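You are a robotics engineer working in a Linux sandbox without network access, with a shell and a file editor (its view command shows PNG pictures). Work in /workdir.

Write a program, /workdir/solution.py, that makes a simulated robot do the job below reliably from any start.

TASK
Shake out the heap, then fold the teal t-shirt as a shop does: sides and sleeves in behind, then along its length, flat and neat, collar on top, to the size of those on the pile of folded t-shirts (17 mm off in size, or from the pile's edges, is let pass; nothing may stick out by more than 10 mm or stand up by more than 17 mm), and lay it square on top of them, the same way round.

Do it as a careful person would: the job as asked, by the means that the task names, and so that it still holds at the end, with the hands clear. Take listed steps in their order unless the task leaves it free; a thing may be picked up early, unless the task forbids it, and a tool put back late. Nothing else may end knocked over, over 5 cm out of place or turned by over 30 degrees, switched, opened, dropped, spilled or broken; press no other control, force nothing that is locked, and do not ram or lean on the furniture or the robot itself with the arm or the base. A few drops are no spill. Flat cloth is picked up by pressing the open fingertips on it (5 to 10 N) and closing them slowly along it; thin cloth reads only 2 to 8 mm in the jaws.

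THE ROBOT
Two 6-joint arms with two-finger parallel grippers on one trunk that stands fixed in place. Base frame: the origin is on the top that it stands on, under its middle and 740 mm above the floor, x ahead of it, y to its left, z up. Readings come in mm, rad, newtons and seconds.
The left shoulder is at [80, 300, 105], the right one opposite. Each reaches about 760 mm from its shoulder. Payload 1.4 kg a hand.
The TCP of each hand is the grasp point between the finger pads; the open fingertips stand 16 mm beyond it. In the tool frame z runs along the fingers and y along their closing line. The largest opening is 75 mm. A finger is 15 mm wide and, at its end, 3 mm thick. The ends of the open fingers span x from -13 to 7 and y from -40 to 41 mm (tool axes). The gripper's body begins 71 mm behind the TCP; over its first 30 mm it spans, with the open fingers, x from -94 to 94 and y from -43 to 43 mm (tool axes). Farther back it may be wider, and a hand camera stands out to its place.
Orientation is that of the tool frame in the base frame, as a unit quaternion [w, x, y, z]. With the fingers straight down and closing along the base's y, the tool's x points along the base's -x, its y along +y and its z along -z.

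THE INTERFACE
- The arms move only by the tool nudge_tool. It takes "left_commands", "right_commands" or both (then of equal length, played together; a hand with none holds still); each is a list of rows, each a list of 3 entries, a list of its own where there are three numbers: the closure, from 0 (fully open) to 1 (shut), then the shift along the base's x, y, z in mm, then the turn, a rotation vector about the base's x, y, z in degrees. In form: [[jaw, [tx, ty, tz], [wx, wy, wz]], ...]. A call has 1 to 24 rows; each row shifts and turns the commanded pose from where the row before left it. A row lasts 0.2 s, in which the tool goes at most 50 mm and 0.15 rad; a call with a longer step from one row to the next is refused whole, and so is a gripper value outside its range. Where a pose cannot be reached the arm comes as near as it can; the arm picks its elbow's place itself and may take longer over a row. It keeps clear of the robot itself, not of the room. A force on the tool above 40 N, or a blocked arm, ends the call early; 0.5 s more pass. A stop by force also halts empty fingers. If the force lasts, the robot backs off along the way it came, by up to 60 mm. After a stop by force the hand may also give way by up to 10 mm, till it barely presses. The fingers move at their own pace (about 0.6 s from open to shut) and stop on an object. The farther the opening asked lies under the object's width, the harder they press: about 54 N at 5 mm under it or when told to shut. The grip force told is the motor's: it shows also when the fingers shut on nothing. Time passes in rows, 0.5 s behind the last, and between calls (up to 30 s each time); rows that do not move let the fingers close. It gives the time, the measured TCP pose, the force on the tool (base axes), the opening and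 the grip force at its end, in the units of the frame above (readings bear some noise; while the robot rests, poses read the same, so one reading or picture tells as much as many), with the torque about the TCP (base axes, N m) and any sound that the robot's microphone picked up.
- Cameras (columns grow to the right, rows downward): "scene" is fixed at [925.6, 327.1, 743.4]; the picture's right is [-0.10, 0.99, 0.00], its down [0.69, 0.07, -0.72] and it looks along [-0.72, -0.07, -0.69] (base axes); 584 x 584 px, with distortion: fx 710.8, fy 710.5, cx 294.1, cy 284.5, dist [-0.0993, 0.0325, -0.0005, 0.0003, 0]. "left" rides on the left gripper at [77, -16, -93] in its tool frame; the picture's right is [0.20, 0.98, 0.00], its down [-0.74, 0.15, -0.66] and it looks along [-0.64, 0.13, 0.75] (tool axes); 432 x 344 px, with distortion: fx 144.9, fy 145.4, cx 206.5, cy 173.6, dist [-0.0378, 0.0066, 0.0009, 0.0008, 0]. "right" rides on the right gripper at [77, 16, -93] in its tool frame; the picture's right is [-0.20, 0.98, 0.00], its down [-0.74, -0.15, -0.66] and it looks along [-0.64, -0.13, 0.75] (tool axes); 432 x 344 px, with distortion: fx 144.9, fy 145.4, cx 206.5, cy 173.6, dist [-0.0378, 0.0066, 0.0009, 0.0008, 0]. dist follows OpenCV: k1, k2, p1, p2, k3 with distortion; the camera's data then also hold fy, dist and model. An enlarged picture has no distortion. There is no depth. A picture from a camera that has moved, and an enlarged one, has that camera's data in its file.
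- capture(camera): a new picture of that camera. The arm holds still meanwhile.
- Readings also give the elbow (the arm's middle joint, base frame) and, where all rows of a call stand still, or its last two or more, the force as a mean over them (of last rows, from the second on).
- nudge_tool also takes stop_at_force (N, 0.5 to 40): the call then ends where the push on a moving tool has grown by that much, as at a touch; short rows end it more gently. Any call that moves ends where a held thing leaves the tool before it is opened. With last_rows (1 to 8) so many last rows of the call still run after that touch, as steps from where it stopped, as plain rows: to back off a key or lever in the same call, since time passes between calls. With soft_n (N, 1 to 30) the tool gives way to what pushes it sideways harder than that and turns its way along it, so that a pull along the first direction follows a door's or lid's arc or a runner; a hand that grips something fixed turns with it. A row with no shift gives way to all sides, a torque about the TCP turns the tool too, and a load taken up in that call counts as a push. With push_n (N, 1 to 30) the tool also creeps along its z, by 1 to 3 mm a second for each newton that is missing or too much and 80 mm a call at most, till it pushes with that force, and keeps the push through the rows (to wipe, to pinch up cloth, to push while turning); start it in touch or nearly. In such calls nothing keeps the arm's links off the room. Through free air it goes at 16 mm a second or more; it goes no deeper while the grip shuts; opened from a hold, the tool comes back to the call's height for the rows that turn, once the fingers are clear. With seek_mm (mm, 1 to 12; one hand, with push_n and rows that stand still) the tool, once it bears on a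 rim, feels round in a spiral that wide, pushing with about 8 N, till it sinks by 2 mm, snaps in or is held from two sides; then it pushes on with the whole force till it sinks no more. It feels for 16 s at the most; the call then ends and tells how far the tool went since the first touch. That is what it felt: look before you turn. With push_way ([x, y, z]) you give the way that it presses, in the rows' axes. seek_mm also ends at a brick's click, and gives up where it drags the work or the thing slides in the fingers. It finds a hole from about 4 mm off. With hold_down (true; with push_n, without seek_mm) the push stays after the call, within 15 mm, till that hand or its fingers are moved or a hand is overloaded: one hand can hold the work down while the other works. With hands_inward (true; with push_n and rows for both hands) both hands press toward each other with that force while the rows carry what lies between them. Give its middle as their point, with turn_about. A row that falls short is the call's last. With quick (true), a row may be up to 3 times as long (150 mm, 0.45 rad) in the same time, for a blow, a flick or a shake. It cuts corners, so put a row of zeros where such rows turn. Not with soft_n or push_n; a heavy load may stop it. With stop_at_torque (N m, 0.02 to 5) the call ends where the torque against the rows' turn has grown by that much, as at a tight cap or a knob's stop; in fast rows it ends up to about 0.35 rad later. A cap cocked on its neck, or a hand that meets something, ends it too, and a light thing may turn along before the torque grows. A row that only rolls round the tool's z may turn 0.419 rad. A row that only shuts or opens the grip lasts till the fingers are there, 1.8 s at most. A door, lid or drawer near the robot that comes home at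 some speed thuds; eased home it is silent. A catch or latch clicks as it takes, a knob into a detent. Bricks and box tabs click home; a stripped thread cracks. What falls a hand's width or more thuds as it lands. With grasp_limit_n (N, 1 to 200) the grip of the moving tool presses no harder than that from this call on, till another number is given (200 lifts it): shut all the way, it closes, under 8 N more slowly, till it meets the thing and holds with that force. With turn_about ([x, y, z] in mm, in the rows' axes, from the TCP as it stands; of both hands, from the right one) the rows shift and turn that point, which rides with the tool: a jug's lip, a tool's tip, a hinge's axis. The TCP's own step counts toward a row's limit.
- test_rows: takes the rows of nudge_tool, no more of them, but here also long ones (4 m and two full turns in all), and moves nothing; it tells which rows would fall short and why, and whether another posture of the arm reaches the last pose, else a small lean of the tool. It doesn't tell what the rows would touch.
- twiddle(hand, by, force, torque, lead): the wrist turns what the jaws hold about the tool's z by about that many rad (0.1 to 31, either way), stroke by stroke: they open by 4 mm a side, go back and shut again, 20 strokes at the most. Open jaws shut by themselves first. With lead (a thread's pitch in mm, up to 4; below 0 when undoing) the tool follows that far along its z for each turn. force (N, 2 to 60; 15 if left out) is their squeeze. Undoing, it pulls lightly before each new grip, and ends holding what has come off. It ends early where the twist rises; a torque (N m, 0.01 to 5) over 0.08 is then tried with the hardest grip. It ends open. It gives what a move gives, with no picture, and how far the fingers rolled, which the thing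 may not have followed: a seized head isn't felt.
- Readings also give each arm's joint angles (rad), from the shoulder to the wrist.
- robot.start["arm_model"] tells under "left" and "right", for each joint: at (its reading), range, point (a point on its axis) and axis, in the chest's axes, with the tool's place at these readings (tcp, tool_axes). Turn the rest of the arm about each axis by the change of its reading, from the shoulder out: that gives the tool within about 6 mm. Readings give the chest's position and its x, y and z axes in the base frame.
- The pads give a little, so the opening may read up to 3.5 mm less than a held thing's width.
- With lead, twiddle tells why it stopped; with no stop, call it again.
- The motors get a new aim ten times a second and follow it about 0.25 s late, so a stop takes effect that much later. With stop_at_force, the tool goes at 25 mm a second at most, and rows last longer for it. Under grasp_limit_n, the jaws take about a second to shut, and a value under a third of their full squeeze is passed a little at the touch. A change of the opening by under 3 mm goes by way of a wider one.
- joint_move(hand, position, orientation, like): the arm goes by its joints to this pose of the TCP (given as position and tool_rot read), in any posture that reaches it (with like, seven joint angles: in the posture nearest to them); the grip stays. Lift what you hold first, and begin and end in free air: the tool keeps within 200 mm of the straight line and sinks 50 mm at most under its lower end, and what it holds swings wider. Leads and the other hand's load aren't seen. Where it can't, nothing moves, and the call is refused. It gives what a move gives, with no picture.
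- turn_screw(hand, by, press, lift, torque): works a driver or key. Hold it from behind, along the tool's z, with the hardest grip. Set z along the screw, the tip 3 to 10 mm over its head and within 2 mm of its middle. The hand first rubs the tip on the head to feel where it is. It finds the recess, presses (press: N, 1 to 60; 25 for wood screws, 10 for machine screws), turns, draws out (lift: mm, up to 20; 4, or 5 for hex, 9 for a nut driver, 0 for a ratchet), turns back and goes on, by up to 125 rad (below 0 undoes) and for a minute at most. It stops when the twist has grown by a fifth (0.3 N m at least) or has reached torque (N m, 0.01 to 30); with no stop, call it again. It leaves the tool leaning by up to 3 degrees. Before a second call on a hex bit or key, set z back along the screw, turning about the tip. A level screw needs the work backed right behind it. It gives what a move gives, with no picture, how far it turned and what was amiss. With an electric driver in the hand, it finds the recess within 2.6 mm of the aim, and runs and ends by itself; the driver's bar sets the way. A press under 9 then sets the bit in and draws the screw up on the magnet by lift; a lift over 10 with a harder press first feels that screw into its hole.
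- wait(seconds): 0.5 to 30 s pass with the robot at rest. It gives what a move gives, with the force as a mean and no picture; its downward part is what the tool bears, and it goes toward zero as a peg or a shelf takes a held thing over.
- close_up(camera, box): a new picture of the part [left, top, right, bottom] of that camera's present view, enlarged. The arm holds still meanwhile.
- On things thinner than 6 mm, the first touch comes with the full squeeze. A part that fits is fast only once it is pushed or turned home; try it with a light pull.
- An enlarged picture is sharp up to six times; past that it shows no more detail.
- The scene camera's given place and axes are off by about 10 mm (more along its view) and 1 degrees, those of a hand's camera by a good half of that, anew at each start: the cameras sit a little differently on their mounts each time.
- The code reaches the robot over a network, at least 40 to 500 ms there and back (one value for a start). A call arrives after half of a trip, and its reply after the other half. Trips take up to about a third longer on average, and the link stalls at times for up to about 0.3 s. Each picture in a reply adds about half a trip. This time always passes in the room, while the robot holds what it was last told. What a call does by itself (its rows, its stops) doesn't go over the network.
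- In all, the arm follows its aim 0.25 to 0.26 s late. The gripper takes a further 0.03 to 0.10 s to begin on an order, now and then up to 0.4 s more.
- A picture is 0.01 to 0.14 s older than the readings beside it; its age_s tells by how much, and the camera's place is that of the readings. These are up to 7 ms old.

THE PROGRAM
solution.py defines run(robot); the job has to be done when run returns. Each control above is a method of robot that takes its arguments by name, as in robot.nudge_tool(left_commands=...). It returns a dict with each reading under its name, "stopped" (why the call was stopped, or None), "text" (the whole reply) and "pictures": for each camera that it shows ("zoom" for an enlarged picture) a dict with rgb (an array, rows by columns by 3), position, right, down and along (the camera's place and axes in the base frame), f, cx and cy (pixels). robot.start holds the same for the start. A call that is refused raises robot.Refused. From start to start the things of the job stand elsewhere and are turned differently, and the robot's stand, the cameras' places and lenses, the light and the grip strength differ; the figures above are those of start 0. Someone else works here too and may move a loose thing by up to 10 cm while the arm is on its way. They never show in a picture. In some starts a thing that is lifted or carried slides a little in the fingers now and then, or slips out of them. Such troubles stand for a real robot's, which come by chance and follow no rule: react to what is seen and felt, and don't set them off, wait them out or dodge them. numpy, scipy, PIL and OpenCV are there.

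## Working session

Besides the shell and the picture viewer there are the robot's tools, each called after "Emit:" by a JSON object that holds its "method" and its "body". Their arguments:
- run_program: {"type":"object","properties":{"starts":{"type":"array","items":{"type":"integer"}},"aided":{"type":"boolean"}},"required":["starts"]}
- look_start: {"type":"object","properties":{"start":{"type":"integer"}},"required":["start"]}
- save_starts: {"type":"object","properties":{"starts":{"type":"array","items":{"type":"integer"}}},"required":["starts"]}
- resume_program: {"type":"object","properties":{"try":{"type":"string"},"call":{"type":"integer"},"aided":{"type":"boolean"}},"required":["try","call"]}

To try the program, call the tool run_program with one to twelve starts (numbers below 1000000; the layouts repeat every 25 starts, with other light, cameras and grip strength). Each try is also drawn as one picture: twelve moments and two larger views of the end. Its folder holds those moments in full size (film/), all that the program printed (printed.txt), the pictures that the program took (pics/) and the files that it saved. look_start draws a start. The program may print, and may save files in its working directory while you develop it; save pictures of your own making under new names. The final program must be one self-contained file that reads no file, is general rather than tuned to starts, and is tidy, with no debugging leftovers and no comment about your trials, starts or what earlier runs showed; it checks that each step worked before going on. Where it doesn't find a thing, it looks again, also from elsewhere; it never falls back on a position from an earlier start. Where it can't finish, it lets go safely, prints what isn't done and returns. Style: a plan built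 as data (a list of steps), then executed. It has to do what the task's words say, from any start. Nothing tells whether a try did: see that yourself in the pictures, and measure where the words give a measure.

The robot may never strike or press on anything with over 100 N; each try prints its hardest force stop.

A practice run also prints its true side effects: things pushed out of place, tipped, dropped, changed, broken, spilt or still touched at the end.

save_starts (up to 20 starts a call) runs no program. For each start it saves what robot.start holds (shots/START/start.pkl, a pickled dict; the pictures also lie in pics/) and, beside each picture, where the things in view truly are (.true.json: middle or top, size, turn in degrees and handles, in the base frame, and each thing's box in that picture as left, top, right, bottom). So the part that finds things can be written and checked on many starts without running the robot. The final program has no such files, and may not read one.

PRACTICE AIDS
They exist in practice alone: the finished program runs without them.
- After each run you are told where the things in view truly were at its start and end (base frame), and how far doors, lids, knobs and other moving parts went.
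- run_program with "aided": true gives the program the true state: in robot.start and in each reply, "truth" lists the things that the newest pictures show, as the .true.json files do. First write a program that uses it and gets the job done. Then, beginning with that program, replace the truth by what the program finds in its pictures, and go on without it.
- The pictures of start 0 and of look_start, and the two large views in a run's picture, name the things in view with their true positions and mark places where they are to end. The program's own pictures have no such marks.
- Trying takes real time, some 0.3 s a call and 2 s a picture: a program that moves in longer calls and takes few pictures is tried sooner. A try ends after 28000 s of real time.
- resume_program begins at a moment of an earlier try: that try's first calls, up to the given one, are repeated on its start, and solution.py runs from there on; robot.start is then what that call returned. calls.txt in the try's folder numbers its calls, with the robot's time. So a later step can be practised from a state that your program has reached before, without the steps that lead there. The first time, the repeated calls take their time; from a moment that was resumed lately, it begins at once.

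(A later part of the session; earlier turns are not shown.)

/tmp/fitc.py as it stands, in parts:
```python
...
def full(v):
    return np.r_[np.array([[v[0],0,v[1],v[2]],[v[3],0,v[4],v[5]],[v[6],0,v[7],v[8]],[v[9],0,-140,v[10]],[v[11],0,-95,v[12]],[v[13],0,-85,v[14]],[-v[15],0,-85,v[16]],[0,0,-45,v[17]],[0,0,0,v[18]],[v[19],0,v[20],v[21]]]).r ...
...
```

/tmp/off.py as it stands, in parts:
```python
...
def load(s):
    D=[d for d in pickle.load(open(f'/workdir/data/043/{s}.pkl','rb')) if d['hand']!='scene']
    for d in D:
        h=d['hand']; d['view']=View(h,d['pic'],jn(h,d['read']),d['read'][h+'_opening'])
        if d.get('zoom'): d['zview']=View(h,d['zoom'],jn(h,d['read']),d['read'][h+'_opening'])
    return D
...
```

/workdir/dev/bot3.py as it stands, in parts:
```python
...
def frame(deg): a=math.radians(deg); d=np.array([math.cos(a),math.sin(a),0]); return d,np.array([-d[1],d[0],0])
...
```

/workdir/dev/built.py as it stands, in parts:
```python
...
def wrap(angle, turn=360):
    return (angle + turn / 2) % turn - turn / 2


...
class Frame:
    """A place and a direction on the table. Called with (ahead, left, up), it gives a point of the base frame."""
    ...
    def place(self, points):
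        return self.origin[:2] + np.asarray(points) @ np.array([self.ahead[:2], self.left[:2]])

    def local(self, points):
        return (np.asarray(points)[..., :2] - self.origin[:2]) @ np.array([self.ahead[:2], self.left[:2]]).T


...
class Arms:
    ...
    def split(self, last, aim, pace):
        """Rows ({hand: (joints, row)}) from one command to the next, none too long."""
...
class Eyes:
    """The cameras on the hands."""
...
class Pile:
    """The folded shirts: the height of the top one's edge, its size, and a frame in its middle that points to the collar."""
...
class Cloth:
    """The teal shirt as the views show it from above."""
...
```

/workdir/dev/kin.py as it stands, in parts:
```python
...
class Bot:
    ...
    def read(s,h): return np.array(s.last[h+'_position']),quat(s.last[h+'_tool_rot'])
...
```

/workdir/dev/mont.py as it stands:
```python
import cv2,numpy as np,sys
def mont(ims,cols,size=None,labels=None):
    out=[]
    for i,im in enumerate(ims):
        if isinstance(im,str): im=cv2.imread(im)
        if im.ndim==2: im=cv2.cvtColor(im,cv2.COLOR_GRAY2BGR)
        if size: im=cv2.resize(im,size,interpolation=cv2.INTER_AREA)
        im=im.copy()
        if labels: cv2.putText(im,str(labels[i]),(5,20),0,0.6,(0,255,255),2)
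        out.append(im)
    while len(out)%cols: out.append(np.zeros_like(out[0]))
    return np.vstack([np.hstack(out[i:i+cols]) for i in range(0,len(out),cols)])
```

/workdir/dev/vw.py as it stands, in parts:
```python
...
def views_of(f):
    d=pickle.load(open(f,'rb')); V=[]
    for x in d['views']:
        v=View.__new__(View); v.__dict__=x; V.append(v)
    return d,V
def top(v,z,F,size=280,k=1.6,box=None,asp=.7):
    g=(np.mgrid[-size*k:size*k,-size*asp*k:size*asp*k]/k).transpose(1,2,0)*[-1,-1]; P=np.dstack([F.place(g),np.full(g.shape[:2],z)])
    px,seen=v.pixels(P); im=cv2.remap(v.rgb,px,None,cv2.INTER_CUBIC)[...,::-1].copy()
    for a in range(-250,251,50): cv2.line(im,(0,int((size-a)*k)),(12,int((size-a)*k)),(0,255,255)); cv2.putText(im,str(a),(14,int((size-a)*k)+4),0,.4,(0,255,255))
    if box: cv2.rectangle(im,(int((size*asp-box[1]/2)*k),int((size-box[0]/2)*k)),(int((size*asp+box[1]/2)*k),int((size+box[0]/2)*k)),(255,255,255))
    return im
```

View /workdir/dev/m1.png

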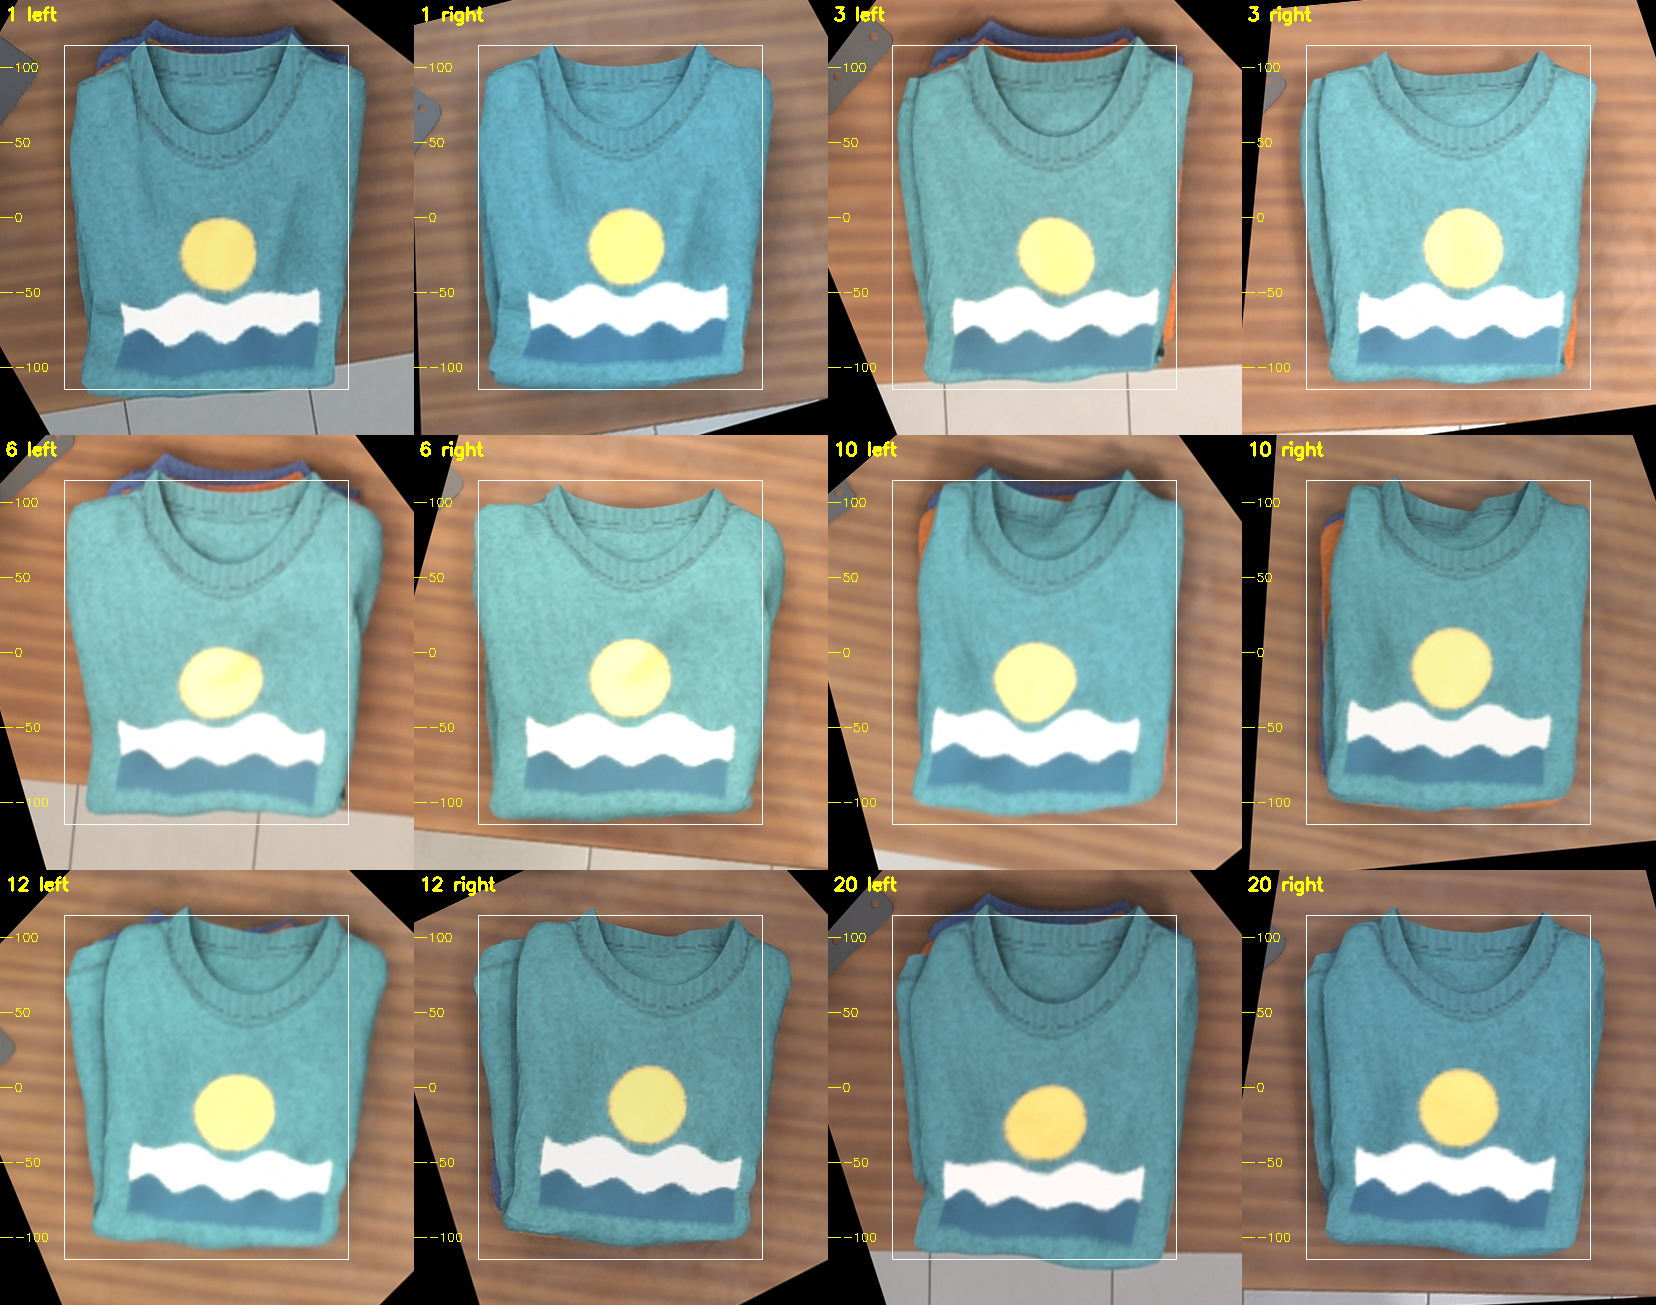

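```bash
cd /workdir/runs/056_start17; cut -c1-210 log.txt | awk '/OP shake/{c++} c>=2' | head -70; cd /workdir/dev; python - <<'E'
import cv2,glob,numpy as np
fs=sorted(glob.glob('/workdir/runs/056_start17/gl*.jpg'))[:6]
cv2.imwrite('m1.png',np.vstack([np.hstack([cv2.imread(f) for f in fs[:3]]),np.hstack([cv2.imread(f) for f in fs[3:6]])]))
E
```

```text
OP shake it out by two corners min 15
  place 230,270 150 cost 85
  stance 31 ['l yaw 99 tilt 30 lean 0', 'r yaw 99 tilt 30 lean 0']
  pinch.travel t=153.4 r32 | l 377,446,165 e 24,-22,33 F -1,-1,1 op 38.1 | r 404,33,181 e -6,-6,0 F -4,-1,-2 op 37.6 gap 239  
  pinch.travel t=154.8 r2 | l 359,468,132 e 5,0,0 F 0,0,1 op 38.1 | r 433,53,136 e 0,3,5 F -4,-2,-3 op 37.6 gap 248  
  hang_and_lay.pinch t=156.7 r5 | l 357,443,32 e -1,-1,-2 F 0,0,1 op 38.1 | r 426,73,36 e -2,-1,2 F 2,1,1 op 37.6 gap 192  
  pinch.press t=159.2 r22 | l 360,445,6 e 2,1,2 F -1,-1,11 op 36.8 | r 428,72,-3 e 0,-2,-7 F -1,-1,7 op 37.1 gap 190  
  pinch.shut t=160.8 r19 | l 366,447,6 e 8,3,3 F 0,0,9 op 4.1 | r 426,72,-2 e -2,-2,-6 F -1,-1,6 op 2.9 gap 191  
  pinch.shut t=161.6 r9 | l 366,447,6 e 8,3,3 F -2,-1,10 op 4.1 | r 426,72,-2 e -2,-2,-6 F -1,-2,6 op 2.9 gap 191  
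  carry.carry t=166.8 r53 | l 601,289,352 e 1,-2,-8 F -3,0,-3 op 4.0 | r 394,-63,354 e -3,-2,-6 F -2,-1,-4 op 2.6 gap 246  
     gl006 [[[426,-11,51],[617,225,71],[596,268,337],[389,-92,354]],[463,134,290]] 0.18 374.0
  hang_and_lay.shake t=169.1 r22 | l 601,289,343 e 1,-2,-17 F 1,0,0 op 3.9 | r 401,-57,349 e 4,4,-11 F 0,1,0 op 2.6 gap 238  
  carry.carry t=174.7 r49 | l 340,443,18 e 8,-3,8 F 2,-1,1 op 3.7 | r 141,83,12 e 12,-11,2 F 1,-1,0 op 2.7 gap 153  
  carry.carry t=175.5 r8 | l 338,447,13 e 6,1,3 F 2,0,1 op 3.7 | r 135,94,11 e 7,-1,1 F -1,-3,1 op 2.7 gap 147  
  release.grip t=181.0 r41 | l 335,447,11 e 4,1,1 F 2,0,1 op 37.7 | r 130,97,15 e 1,3,5 F 0,-1,0 op 37.7 gap 143  
  hang_and_lay.release t=182.3 r12 | l 342,449,91 e 10,3,1 F -1,0,0 op 37.7 | r 133,102,97 e 4,8,7 F 0,0,0 op 37.7 gap 132  
  overlook.travel t=187.8 r41 | l 384,298,364 e 18,25,-45 F 0,0,-2 op 0.0 | r 280,-44,379 e -1,43,-30 F 0,0,-1 op 0.2 gap 243  
  overlook.travel t=189.3 r12 | l 363,274,409 e -3,1,0 F 0,1,-2 op 0.0 | r 281,-88,413 e 0,-1,4 F 1,0,-1 op 0.2 gap 274  
  overlook.travel t=193.1 r27 | l 343,421,408 e 0,2,-1 F 0,0,2 op 0.0 | r 263,-73,410 e -2,-1,1 F 1,-1,2 op 0.2 gap 293  
  overlook.travel t=197.0 r28 | l 264,73,413 e -1,1,4 F 0,1,-1 op 0.0 | r 344,-420,415 e 1,-1,6 F 0,0,1 op 0.2 gap 296  
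  overlook.travel t=201.0 r30 | l 335,161,407 e 1,1,-2 F -1,0,0 op 0.0 | r 330,-157,400 e -4,3,-9 F 0,0,0 op 0.2 gap 216  
SEEN k007 area 55604 mid 417,492 print 500,531 ('[[[392,33,2],[331,160,81],[368,150,389],[180,155,2]],[368,190,143]]', 0.19, 410.0)
  hem? 154 2,-4,-12,-31,-37,-18,0,19,2,-1,-17,-39,-7,2,2,3
OP string the heap out min 22
  place 430,450 80 cost 5
  stance 127 ['l yaw 1 tilt 30 lean -0']
  pinch.travel t=206.7 r43 | l 444,333,131 e 0,-1,-1 F 1,0,1 op 37.2 | r 346,-408,414 e -3,-3,5 F 0,1,0 op 37.8 gap 428  
TROUBLE the shirt has moved
     gl008 [[[393,31,2],[376,176,2],[451,266,119],[189,162,4]],[438,213,1]] 0.32 138.0
  overlook.travel t=214.0 r69 | l 367,410,373 e 24,-10,-37 F 0,-1,-2 op 0.3 | r 289,-95,403 e 37,-35,-6 F 1,-1,-1 op 0.0 gap 320  
  overlook.travel t=215.4 r8 | l 340,419,408 e -3,-1,-1 F 0,0,-2 op 0.3 | r 247,-57,403 e -4,3,-6 F 0,0,-1 op 0.0 gap 275  
  overlook.travel t=219.2 r23 | l 342,418,411 e -1,-1,2 F 0,2,2 op 0.3 | r 267,-71,410 e 1,0,0 F 1,1,0 op 0.0 gap 293  
  overlook.travel t=223.0 r24 | l 262,72,409 e -4,0,0 F -1,1,0 op 0.3 | r 344,-418,416 e 1,1,7 F 0,2,-1 op 0.0 gap 292  
  overlook.travel t=227.0 r24 | l 338,159,408 e 4,-2,-1 F 0,-1,-1 op 0.3 | r 333,-158,403 e -1,2,-7 F -1,0,-1 op 0.0 gap 214  
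SEEN k009 area 53940 mid 386,469 print None ('[[[359,14,2],[345,152,84],[339,119,385],[209,191,3]],[397,164,144]]', 0.18, 410.0)
  hem? 135 1,-3,-10,-10,-2,16,36,54,-8,1,1,2,-5,1,4,2
  hem? 135 1,-3,-10,-10,-2,16,36,54,-8,1,1,2,-5,1,4,2
OP string the heap out min 26
  place 430,450 80 cost 5
  stance 118 ['l yaw 5 tilt 30 lean -0']
  pinch.travel t=232.9 r46 | l 437,357,132 e -1,-1,0 F 0,0,1 op 37.4 | r 347,-408,414 e -2,-3,4 F 0,1,1 op 37.7 gap 431  
TROUBLE the shirt has moved
     gl010 [[[353,16,2],[391,178,7],[464,301,114],[216,193,3]],[470,195,1]] 0.31 137.0
  overlook.travel t=240.2 r68 | l 367,412,372 e 24,-7,-37 F 0,0,-2 op 0.7 | r 288,-94,398 e 37,-35,-12 F -1,-1,-2 op 0.3 gap 318  
  overlook.travel t=241.6 r10 | l 341,418,408 e -2,-1,-1 F 0,0,-2 op 0.5 | r 247,-58,398 e -4,2,-12 F 0,0,-1 op 0.3 gap 274  
  overlook.travel t=245.3 r28 | l 341,416,413 e -3,-2,3 F -1,1,0 op 0.5 | r 265,-73,417 e 0,-2,8 F 0,1,0 op 0.3 gap 295  
  overlook.travel t=249.2 r33 | l 271,70,402 e 6,-2,-7 F 0,1,-3 op 0.6 | r 345,-419,407 e 1,0,-3 F 1,1,-1 op 0.3 gap 293  
  overlook.travel t=253.2 r35 | l 332,160,416 e -2,0,7 F -1,-1,-2 op 0.7 | r 332,-159,407 e -2,1,-2 F -1,0,-1 op 0.3 gap 218  
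SEEN k011 area 57656 mid 383,478 print None ('[[[420,118,2],[301,144,90],[361,141,394],[198,111,5]],[313,200,153]]', 0.15, 419.0)
  hem? 134 3,9,0,-25,-34,-21,-9,1,-3,6,-2,-11,0,0,-1,-4
  hem? 134 3,9,0,-25,-34,-21,-9,1,-3,6,-2,-11,0,0,-1,-4
OP string the heap out min 29
  place 430,450 80 cost 5
  stance 118 ['l yaw 5 tilt 30 lean -0']
  pinch.travel t=259.0 r53 | l 434,360,131 e -2,-2,-1 F 0,0,1 op 37.8 | r 347,-409,412 e -1,-3,3 F 0,1,2 op 37.8 gap 431  
TROUBLE the shirt has moved
     gl012 [[[421,116,2],[351,193,8],[460,301,103],[211,103,4]],[423,237,1]] 0.31 136.0
  overlook.travel t=266.3 r63 | l 367,413,372 e 24,-7,-37 F 1,-1,-1 op 0.3 | r 287,-96,406 e 36,-36,-3 F 1,-1,1 op 0.0 gap 322  
  overlook.travel t=267.8 r10 | l 340,419,408 e -2,-1,-1 F 0,-1,-2 op 0.3 | r 245,-59,406 e -6,1,-3 F 0,-1,0 op 0.0 gap 278  
  overlook.travel t=271.6 r20 | l 341,416,411 e -2,-3,1 F -1,0,-2 op 0.3 | r 266,-74,410 e 1,-2,0 F 0,1,-1 op 0.0 gap 294  
  overlook.travel t=275.5 r27 | l 266,70,407 e 0,-2,-2 F 0,0,-1 op 0.3 | r 346,-421,410 e 3,-2,1 F 0,1,-2 op 0.0 gap 292  
  overlook.travel t=279.5 r28 | l 335,161,412 e 2,1,3 F 0,0,-3 op 0.3 | r 327,-159,408 e -6,2,-1 F 1,-1,-1 op 0.0 gap 218  
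SEEN k013 area 50008 mid 381,470 print None ('[[[408,71,2],[315,160,85],[350,126,386],[188,132,2]],[375,188,144]]', 0.17, 413.0)
  hem? 136 0,0,2,-15,-19,-4,11,25,-10,3,-2,-7,-1,3,1,-4
  hem? 136 0,0,2,-15,-19,-4,11,25,-10,3,-2,-7,-1,3,1,-4
OP string the heap out min 33
  place 430,450 80 cost 5
  stance 113 ['l yaw 8 tilt 30 lean -0']
  pinch.travel t=285.5 r47 | l 427,375,132 e 1,-1,0 F 0,0,0 op 37.1 | r 347,-409,411 e -2,-3,2 F 0,1,1 op 38.0 gap 432  
TROUBLE the shirt has moved
```

View /workdir/dev/m1.png

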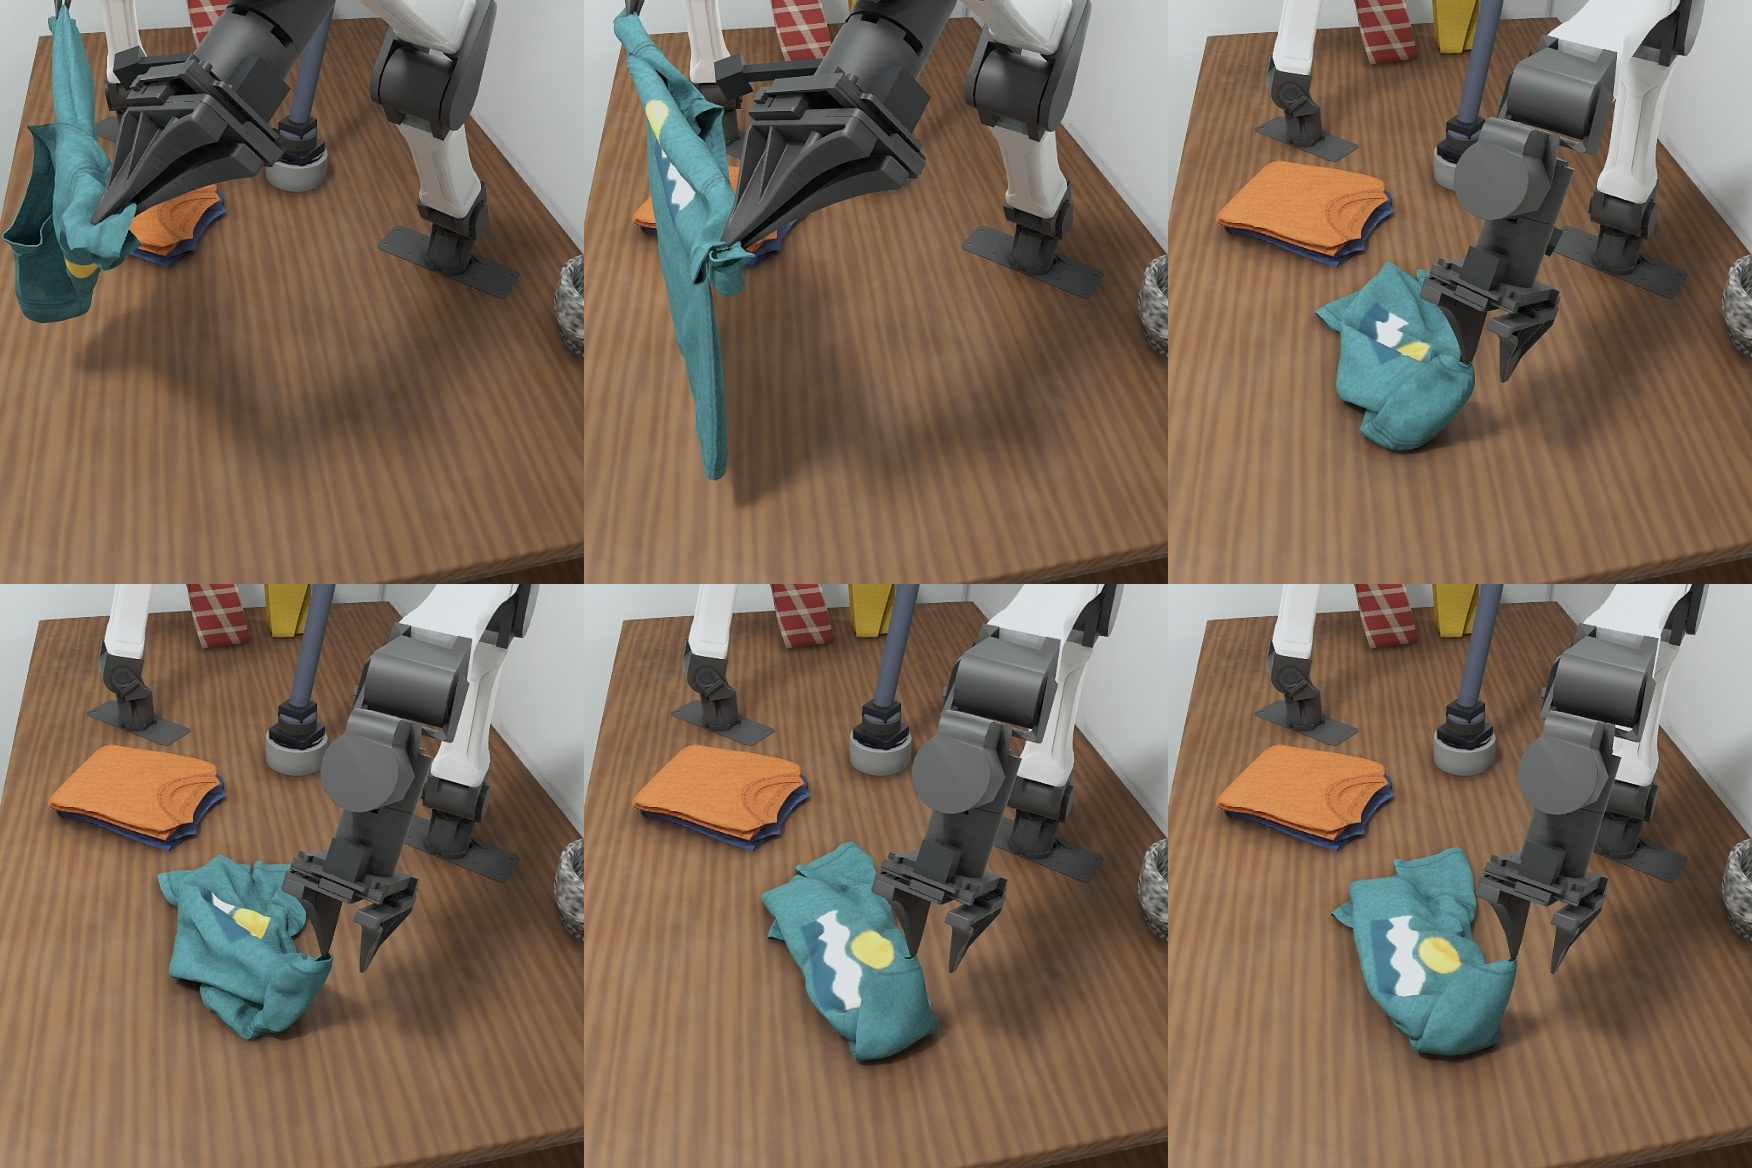

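```bash
cd /workdir/runs/056_start17; cut -c1-180 log.txt | tail -32; ls pics | tr '\n' ' ' | tail -c 1500; cd /workdir/dev; python - <<'E'
import cv2,glob,numpy as np,pickle
ims=[]
for k in (5,7,9,15,17,18):
    d=pickle.load(open(f'/workdir/data/056/17/k{k:03d}_cloth.pkl','rb'))
    ims.append([cv2.resize(v['rgb'][...,::-1],(432,344)) for v in d['views'] if v['hand']=='left'][-1])
cv2.imwrite('m1.png',np.vstack([np.hstack(ims[:3]),np.hstack(ims[3:6])]))
E
```

```text
  carry.carry t=346.4 r45 | l 370,123,376 e 0,1,-13 F 0,-1,1 op 1.9  
  carry.carry t=351.8 r50 | l 432,429,48 e 2,-21,32 F -2,0,-1 op 1.9  
  carry.carry t=352.9 r13 | l 432,449,17 e 2,-1,1 F 0,0,1 op 1.9  
  release.grip t=353.8 r11 | l 433,449,17 e 3,-1,2 F 0,0,2 op 37.9  
  string_out.release t=356.1 r19 | l 413,447,138 e 6,3,10 F 0,-1,1 op 37.9  
  overlook.travel t=361.5 r5 | l 381,318,342 e 2,5,-6 F -1,0,-2 op 0.3 | r 318,-134,408 e 35,-45,-1 F 0,0,0 op 0.1 gap 320  
  overlook.travel t=363.1 r2 | l 371,308,406 e 3,1,-3 F -1,0,-2 op 0.3 | r 279,-87,408 e -5,2,-1 F 1,-1,0 op 0.1 gap 303  
  overlook.travel t=366.9 r6 | l 339,415,412 e -4,-3,3 F 1,-1,1 op 0.3 | r 264,-73,411 e -1,-1,1 F 1,-1,1 op 0.1 gap 293  
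  overlook.travel t=370.9 r6 | l 355,399,406 e 3,2,-4 F -1,1,-2 op 0.3 | r 276,-78,406 e 1,2,-3 F 0,0,-1 op 0.1 gap 304  
SEEN k018 area 36896 mid 422,324 print None ('[[[384,222,54],[530,213,10],[350,325,14],[349,284,53]],[411,256,5]]', 0.26, 75.0)
OP string the heap out min 42
  place 430,450 80 cost 5
  stance 132 ['l yaw -17 tilt 30 lean -0']
  pinch.travel t=377.6 r12 | l 418,247,170 e 2,21,38 F 0,-1,2 op 38.0 | r 362,-357,415 e 13,48,6 F 0,0,0 op 38.0 gap 421  
  pinch.travel t=379.0 r2 | l 415,225,130 e -1,-1,-2 F 0,0,1 op 38.0 | r 348,-406,416 e -1,0,7 F 1,0,2 op 38.0 gap 406  
  string_out.pinch t=380.5 r7 | l 411,228,31 e -5,2,-3 F 1,-1,1 op 38.0  
  pinch.press t=382.5 r23 | l 417,225,4 e 1,-1,0 F -1,1,9 op 37.0  
  pinch.shut t=384.1 r17 | l 417,224,4 e 1,-2,0 F -1,0,7 op 2.4  
  pinch.shut t=384.9 r9 | l 417,224,4 e 1,-2,0 F 0,1,8 op 2.4  
  carry.carry t=390.5 r55 | l 386,192,591 e -6,2,2 F 1,1,2 op 2.4  
  carry.carry t=396.0 r45 | l 379,172,327 e 0,-8,7 F 0,0,0 op 2.4  
  carry.carry t=401.4 r39 | l 429,449,17 e -1,-1,1 F 0,-1,1 op 2.4  
  release.grip t=402.6 r8 | l 432,450,18 e 2,0,3 F 0,0,2 op 37.1  
  string_out.release t=404.8 r11 | l 413,445,136 e 6,2,8 F 0,0,0 op 37.1  
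  overlook.travel t=410.4 r5 | l 380,317,342 e 3,4,-7 F -1,-1,-2 op 0.0 | r 317,-135,401 e 34,-46,-8 F 0,0,-1 op 0.0 gap 316  
  overlook.travel t=412.1 r2 | l 371,308,403 e 4,1,-6 F 2,0,-2 op 0.0 | r 279,-89,402 e -4,0,-8 F 1,-1,0 op 0.0 gap 305  
  overlook.travel t=415.9 r6 | l 340,416,414 e -3,-2,5 F 1,0,-1 op 0.0 | r 265,-70,411 e 0,2,2 F 0,-1,-2 op 0.0 gap 292  
  overlook.travel t=419.9 r6 | l 361,361,412 e 0,-3,3 F -1,0,-1 op 0.0 | r 275,-79,410 e 0,2,1 F 0,0,1 op 0.0 gap 313  
SEEN k019 area 40416 mid 400,284 print None ('[[[485,382,2],[384,294,40],[404,160,6],[356,249,1]],[309,156,12]]', 0.3, 80.0)
  hem? 160 2,12,5,-5,-24,-5,3,0,-29,-4,14,-5,-17,-7,-1,2
  hem? 160 2,12,5,-5,-24,-5,3,0,-29,-4,14,-5,-17,-7,-1,2
END min 46
g 165_left.json 165_left.png 166_right.json 166_right.png 168_left.json 168_left.png 169_right.json 169_right.png 170_left.json 170_left.png 173_left.json 173_left.png 174_scene.json 174_scene.png 179_left.json 179_left.png 180_right.json 180_right.png 182_left.json 182_left.png 183_right.json 183_right.png 186_left.json 186_left.png 187_right.json 187_right.png 189_left.json 189_left.png 190_right.json 190_right.png 191_left.json 191_left.png 193_left.json 193_left.png 194_scene.json 194_scene.png 199_left.json 199_left.png 200_right.json 200_right.png 202_left.json 202_left.png 203_right.json 203_right.png 206_left.json 206_left.png 207_right.json 207_right.png 209_left.json 209_left.png 210_right.json 210_right.png 211_left.json 211_left.png 213_left.json 213_left.png 214_scene.json 214_scene.png 219_left.json 219_left.png 220_right.json 220_right.png 221_zoom.json 221_zoom.png 222_zoom.json 222_zoom.png 223_left.json 223_left.png 227_left.json 227_left.png 241_left.json 241_left.png 242_right.json 242_right.png 245_left.json 245_left.png 246_right.json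 246_right.png 248_left.json 248_left.png 249_right.json 249_right.png 250_zoom.json 250_zoom.png 251_zoom.json 251_zoom.png 252_left.json 252_left.png 255_left.json 255_left.png 269_left.json 269_left.png 270_right.json 270_right.png 272_left.json 272_left.png 273_right.json 273_right.png 275_left.json 275_left.png 276_right.json 276_right.png 277_zoom.json 277_zoom.png 278_zoom.json 278_zoom.png 279_left.json 279_left.png 
```

View /workdir/dev/m1.png

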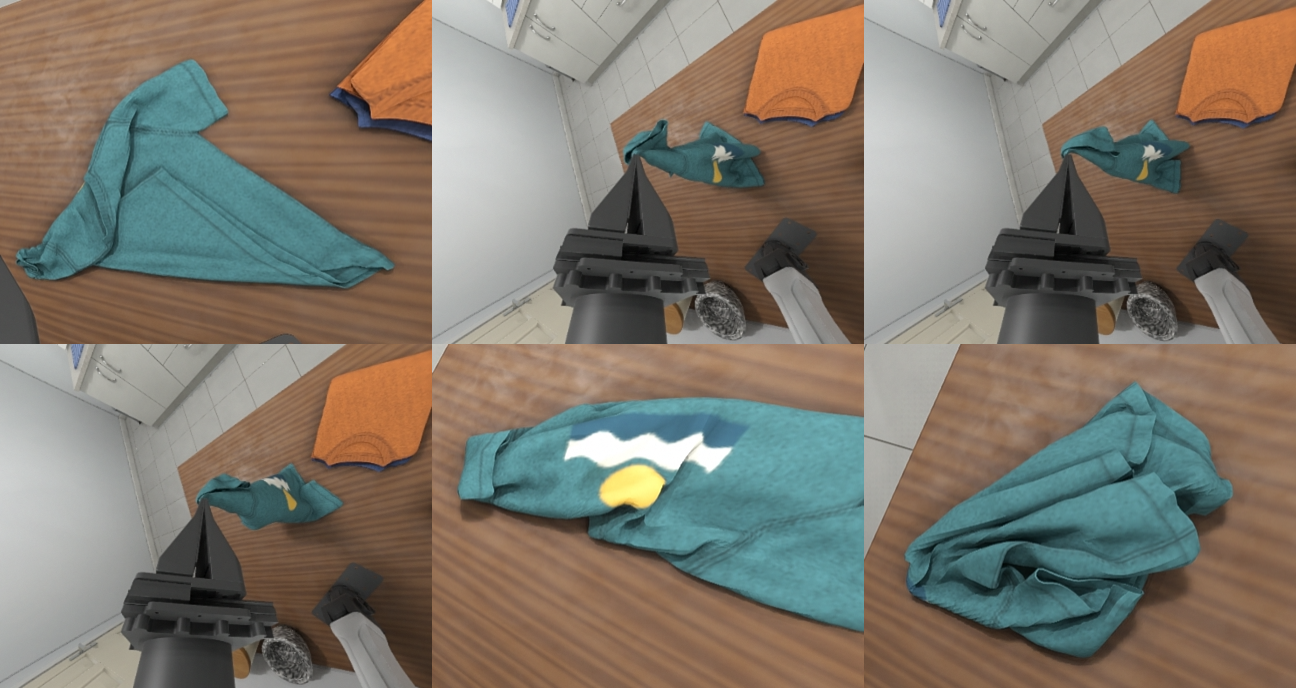

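```bash
cd /workdir/dev; cat vw.py; cat /tmp/b5.py; cat > /tmp/e1.py <<'E'
import sys,glob,re; sys.path.insert(0,'/workdir/dev')
from vw import *
def finals(runs):
    for run in runs:
        for D in sorted(glob.glob(f'/workdir/data/{run}/*'),key=lambda x:int(x.split('/')[-1])):
            for fp in sorted(glob.glob(D+'/k*_pile.pkl')):
                after=[f for f in sorted(glob.glob(D+'/k*_cloth.pkl')) if f>fp]
                if not after: continue
                d,V_=views_of(fp); e=Eyes.__new__(Eyes); e.wood=d['wood']; P=Pile(e,V_)
                d2,W=views_of(after[0])
                if d2['height']<30: continue
                yield f"{run[1:]}/{D.split('/')[-1]}",e,P,Cloth(e,W,d2['height'])
def ledge(c,frame,side):
    ahead,left=frame.local(c.outline).T
    flank=(side*left>0)&(ahead>-30)&(ahead<70)
    slope,edge=np.polyfit(ahead[flank]-60,left[flank],1)
    along,inset=np.mgrid[-80:10,-6:46]
    best=[]
    for view in c.views[-2:]:
        sc=[]
        for fan in np.arange(-0.05,0.3,0.025):
            spots=frame.place(np.stack([60+along,edge+slope*along-side*(inset+fan*along)],-1))
            pixels=view.pixels(np.dstack([spots,np.full(spots.shape[:2],c.height)]))[0]
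            tone=np.log(cv2.remap(view.rgb,pixels,None,cv2.INTER_LINEAR)[...,1].astype(np.float32)+8)
            dip=np.minimum(tone[:,:-8],tone[:,8:])-tone[:,4:-4]
            sc.append(np.median(dip,0))
        sc=np.max(sc,0); i=sc[8:].argmax()+8
        best.append((i-2,round(float(sc[i]),2)))
    return best
if __name__=='__main__':
    ims=[];lab=[]
    for name,e,P,c in finals(sys.argv[1:]):
        r=[ledge(c,P.frame,s) for s in (1,-1)]
        print(name,'L',[(int(a),b) for a,b in r[0]],'R',[(int(a),b) for a,b in r[1]])
        ims.append(top(c.views[-1],P.height+28,P.frame,135,1.1,(229,189),.95)); lab.append(name)
    cv2.imwrite('/workdir/dev/m1.png',mont(ims,6,None,lab))
E
python /tmp/e1.py 052 053 056
```

```text
import sys,pickle,glob,json; sys.path.insert(0,'/workdir/dev')
from built import *
from mont import mont
def views_of(f):
    d=pickle.load(open(f,'rb')); V=[]
    for x in d['views']:
        v=View.__new__(View); v.__dict__=x; V.append(v)
    return d,V
def top(v,z,F,size=280,k=1.6,box=None,asp=.7):
    g=(np.mgrid[-size*k:size*k,-size*asp*k:size*asp*k]/k).transpose(1,2,0)*[-1,-1]; P=np.dstack([F.place(g),np.full(g.shape[:2],z)])
    px,seen=v.pixels(P); im=cv2.remap(v.rgb,px,None,cv2.INTER_CUBIC)[...,::-1].copy()
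    for a in range(-250,251,50): cv2.line(im,(0,int((size-a)*k)),(12,int((size-a)*k)),(0,255,255)); cv2.putText(im,str(a),(14,int((size-a)*k)+4),0,.4,(0,255,255))
    if box: cv2.rectangle(im,(int((size*asp-box[1]/2)*k),int((size-box[0]/2)*k)),(int((size*asp+box[1]/2)*k),int((size+box[0]/2)*k)),(255,255,255))
    return im
import sys,glob,json,pickle,time; sys.path.insert(0,'/workdir/dev')
from vw import *
import built as B
B.trace=print; B.mark=B.final_look=lambda *a,**k:None
for a in sys.argv[1:]:
  run,S=a.split(':')
  for s in S.split(','):
    D=f'/workdir/data/{run}/{s}/'
    for fp in sorted(glob.glob(D+'k*_pile.pkl')):
      d,V_=views_of(fp); e=Eyes.__new__(Eyes); e.wood=d['wood']; j=Job.__new__(Job); j.pile=Pile(e,V_)
      fs=sorted(glob.glob(D+'k*_cloth.pkl')); after=[f for f in fs if f>fp][0]; d,V_=views_of(after); j.cloth=Cloth(e,V_,d['height']); t=time.time()
      print(run,s,d['truth'] and d['truth']['top_z'],end=' '); print('     ',j.faults(),round(time.time()-t,1))
52/1 L [(19, 0.0), (35, 0.01)] R [(21, 0.0), (22, -0.0)]
52/3 L [(32, 0.01), (27, 0.01)] R [(41, 0.01), (34, 0.0)]
52/6 L [(13, 0.0), (11, 0.0)] R [(17, 0.2), (14, 0.1)]
52/7 L [(38, 0.01), (17, 0.01)] R [(6, 0.04), (6, 0.02)]
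52/8 L [(9, 0.15), (7, 0.21)] R [(25, 0.0), (22, 0.0)]
52/17 L [(36, 0.01), (37, 0.01)] R [(27, 0.01), (27, 0.01)]
52/20 L [(26, 0.0), (12, 0.0)] R [(37, 0.0), (35, 0.0)]
52/21 L [(36, 0.01), (29, 0.01)] R [(23, 0.01), (24, 0.01)]
53/1 L [(6, 0.05), (19, 0.0)] R [(34, 0.0), (19, 0.0)]
53/6 L [(26, 0.01), (27, 0.01)] R [(36, 0.01), (40, 0.01)]
53/7 L [(37, 0.14), (36, 0.28)] R [(27, 0.0), (23, 0.0)]
53/8 L [(20, 0.01), (26, 0.01)] R [(31, 0.01), (26, 0.0)]
53/12 L [(38, 0.01), (39, 0.01)] R [(6, 0.0), (24, 0.01)]
53/17 L [(27, 0.01), (38, 0.01)] R [(36, 0.01), (37, 0.01)]
53/20 L [(17, 0.01), (17, 0.01)] R [(30, 0.0), (31, 0.0)]
53/21 L [(38, 0.01), (39, 0.01)] R [(40, 0.01), (41, 0.01)]
56/1 L [(29, 0.01), (15, 0.01)] R [(32, 0.01), (37, 0.01)]
56/3 L [(8, 0.17), (6, 0.13)] R [(15, 0.01), (20, 0.0)]
56/6 L [(32, 0.01), (30, 0.01)] R [(8, 0.01), (10, 0.01)]
56/7 L [(31, 0.01), (34, 0.01)] R [(7, 0.0), (9, 0.0)]
56/9 L [(38, 0.01), (41, 0.02)] R [(36, 0.0), (41, -0.01)]
56/10 L [(33, 0.01), (34, 0.01)] R [(23, 0.0), (24, 0.0)]
56/12 L [(21, 0.21), (21, 0.31)] R [(19, 0.0), (32, 0.0)]
56/14 L [(8, 0.03), (11, 0.15)] R [(27, 0.01), (30, 0.01)]
56/18 L [(6, 0.21), (6, 0.15)] R [(36, 0.01), (22, 0.0)]
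56/20 L [(8, 0.15), (6, 0.31)] R [(28, 0.0), (28, 0.0)]
56/23 L [(35, 0.01), (6, 0.17)] R [(7, 0.01), (10, 0.01)]
```

View /workdir/dev/m1.png

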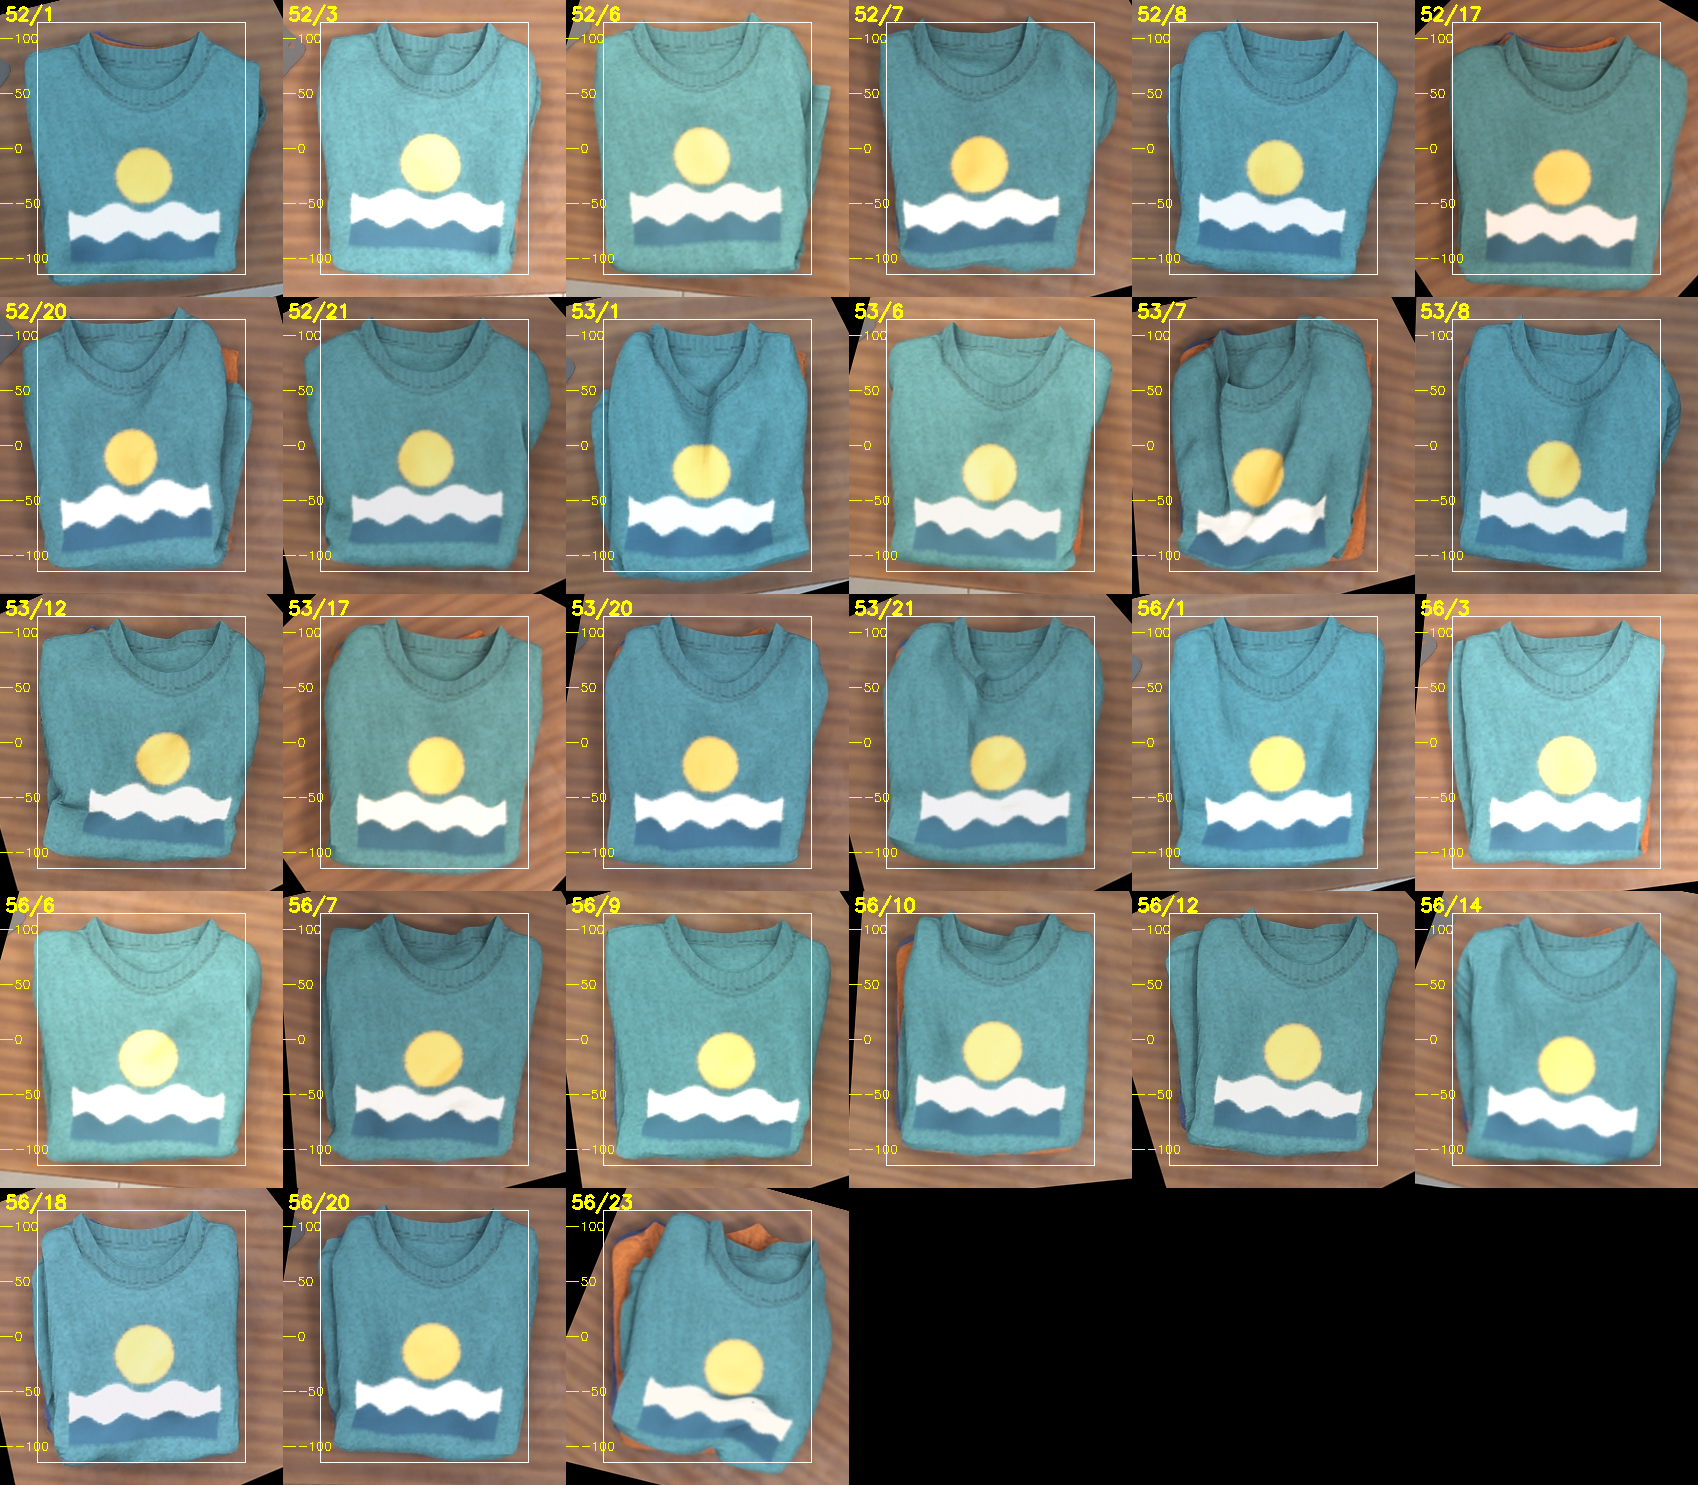

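```bash
cat > /tmp/e2.py <<'E'
import sys,re,glob,json; sys.path.insert(0,'/workdir/dev')
from vw import *
ims=[];lab=[]
for run in sys.argv[1:]:
  for d in sorted(glob.glob(f'/workdir/data/{run}/*'),key=lambda x:int(x.split('/')[-1])):
    L=open(d+'/log.txt').read(); parts=L.split('OP '); var=re.search(r'VARIANT (.*)',L); var=eval(var.group(1)) if var else {}
    for i,p in enumerate(parts):
        if p.startswith('fold it along') and 'SEEN' in p and parts[i-1].startswith('fold the second') and not d.endswith('/24'):
            pre=parts[i-1]; m=re.findall(r'sides\? (-?\d+),(-?\d+) (-?\d+)',pre)[-1]; F=Frame((int(m[0]),int(m[1])),int(m[2]))
            dd,W=views_of(f"{d}/k{re.findall(r'SEEN k([0-9]+)',pre)[-1]}_cloth.pkl"); e=Eyes.__new__(Eyes); e.wood=dd['wood']; c=Cloth(e,W,dd['height'])
            a,l=F.local(c.outline).T
            ed=[(l[(abs(a-x)<12)].max(),l[(abs(a-x)<12)].min()) for x in(-50,-130,-220,-310,-400)]
            print(run,d.split('/')[-1].rjust(2),var.get('second'),'print',F.local(c.print).round(),'chest',c.chest and (F.local(c.chest.origin).round(),round(wrap(c.chest.angle-F.angle))),'L',[int(x[0]) for x in ed],'R',[int(x[1]) for x in ed])
            ims.append(top(W[0],6,Frame(F(-215),F.angle),240,1.0,(440,170),.55)); lab.append(d.split('/')[-1])
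cv2.imwrite('/workdir/dev/m1.png',mont(ims,6,None,lab))
E
python /tmp/e2.py 056
```

```text
056  1 -3 print [-160.  -10.] chest (array([-175.,   -8.]), -4) L [82, 81, 83, 82, 77] R [-90, -88, -88, -86, -84]
056  3 -3 print [-159.   -8.] chest (array([-175.,   -7.]), -3) L [83, 80, 79, 79, 79] R [-85, -85, -85, -83, -83]
056  6 1 print [-156.   -8.] chest (array([-172.,   -8.]), 1) L [88, 85, 83, 81, 81] R [-94, -94, -92, -90, -91]
056  7 1 print [-159.   -6.] chest (array([-175.,   -3.]), -8) L [79, 80, 83, 82, 83] R [-87, -89, -86, -84, -87]
056  9 -3 print [-158.  -11.] chest (array([-174.,   -7.]), -4) L [85, 82, 84, 85, 87] R [-87, -84, -83, -82, -81]
056 10 -3 print [-155.   -0.] chest (array([-170.,    0.]), -1) L [78, 78, 78, 78, 78] R [-84, -84, -84, -84, -87]
056 12 1 print [-156.   -6.] chest (array([-171.,   -6.]), 1) L [77, 77, 79, 80, 82] R [-87, -84, -83, -80, -80]
056 14 1 print [-159.   -1.] chest (array([-175.,    1.]), -1) L [84, 82, 81, 83, 80] R [-93, -92, -92, -91, -91]
056 18 -3 print [-157.   -3.] chest (array([-173.,   -2.]), -4) L [78, 78, 81, 85, 89] R [-85, -85, -87, -87, -92]
056 20 1 print [-160.   -4.] chest (array([-176.,   -2.]), -3) L [80, 81, 81, 81, 81] R [-90, -89, -89, -88, -89]
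056 23 1 print [-158.   -2.] chest (array([-173.,   -2.]), -1) L [82, 85, 88, 86, 86] R [-88, -88, -88, -89, -91]
```

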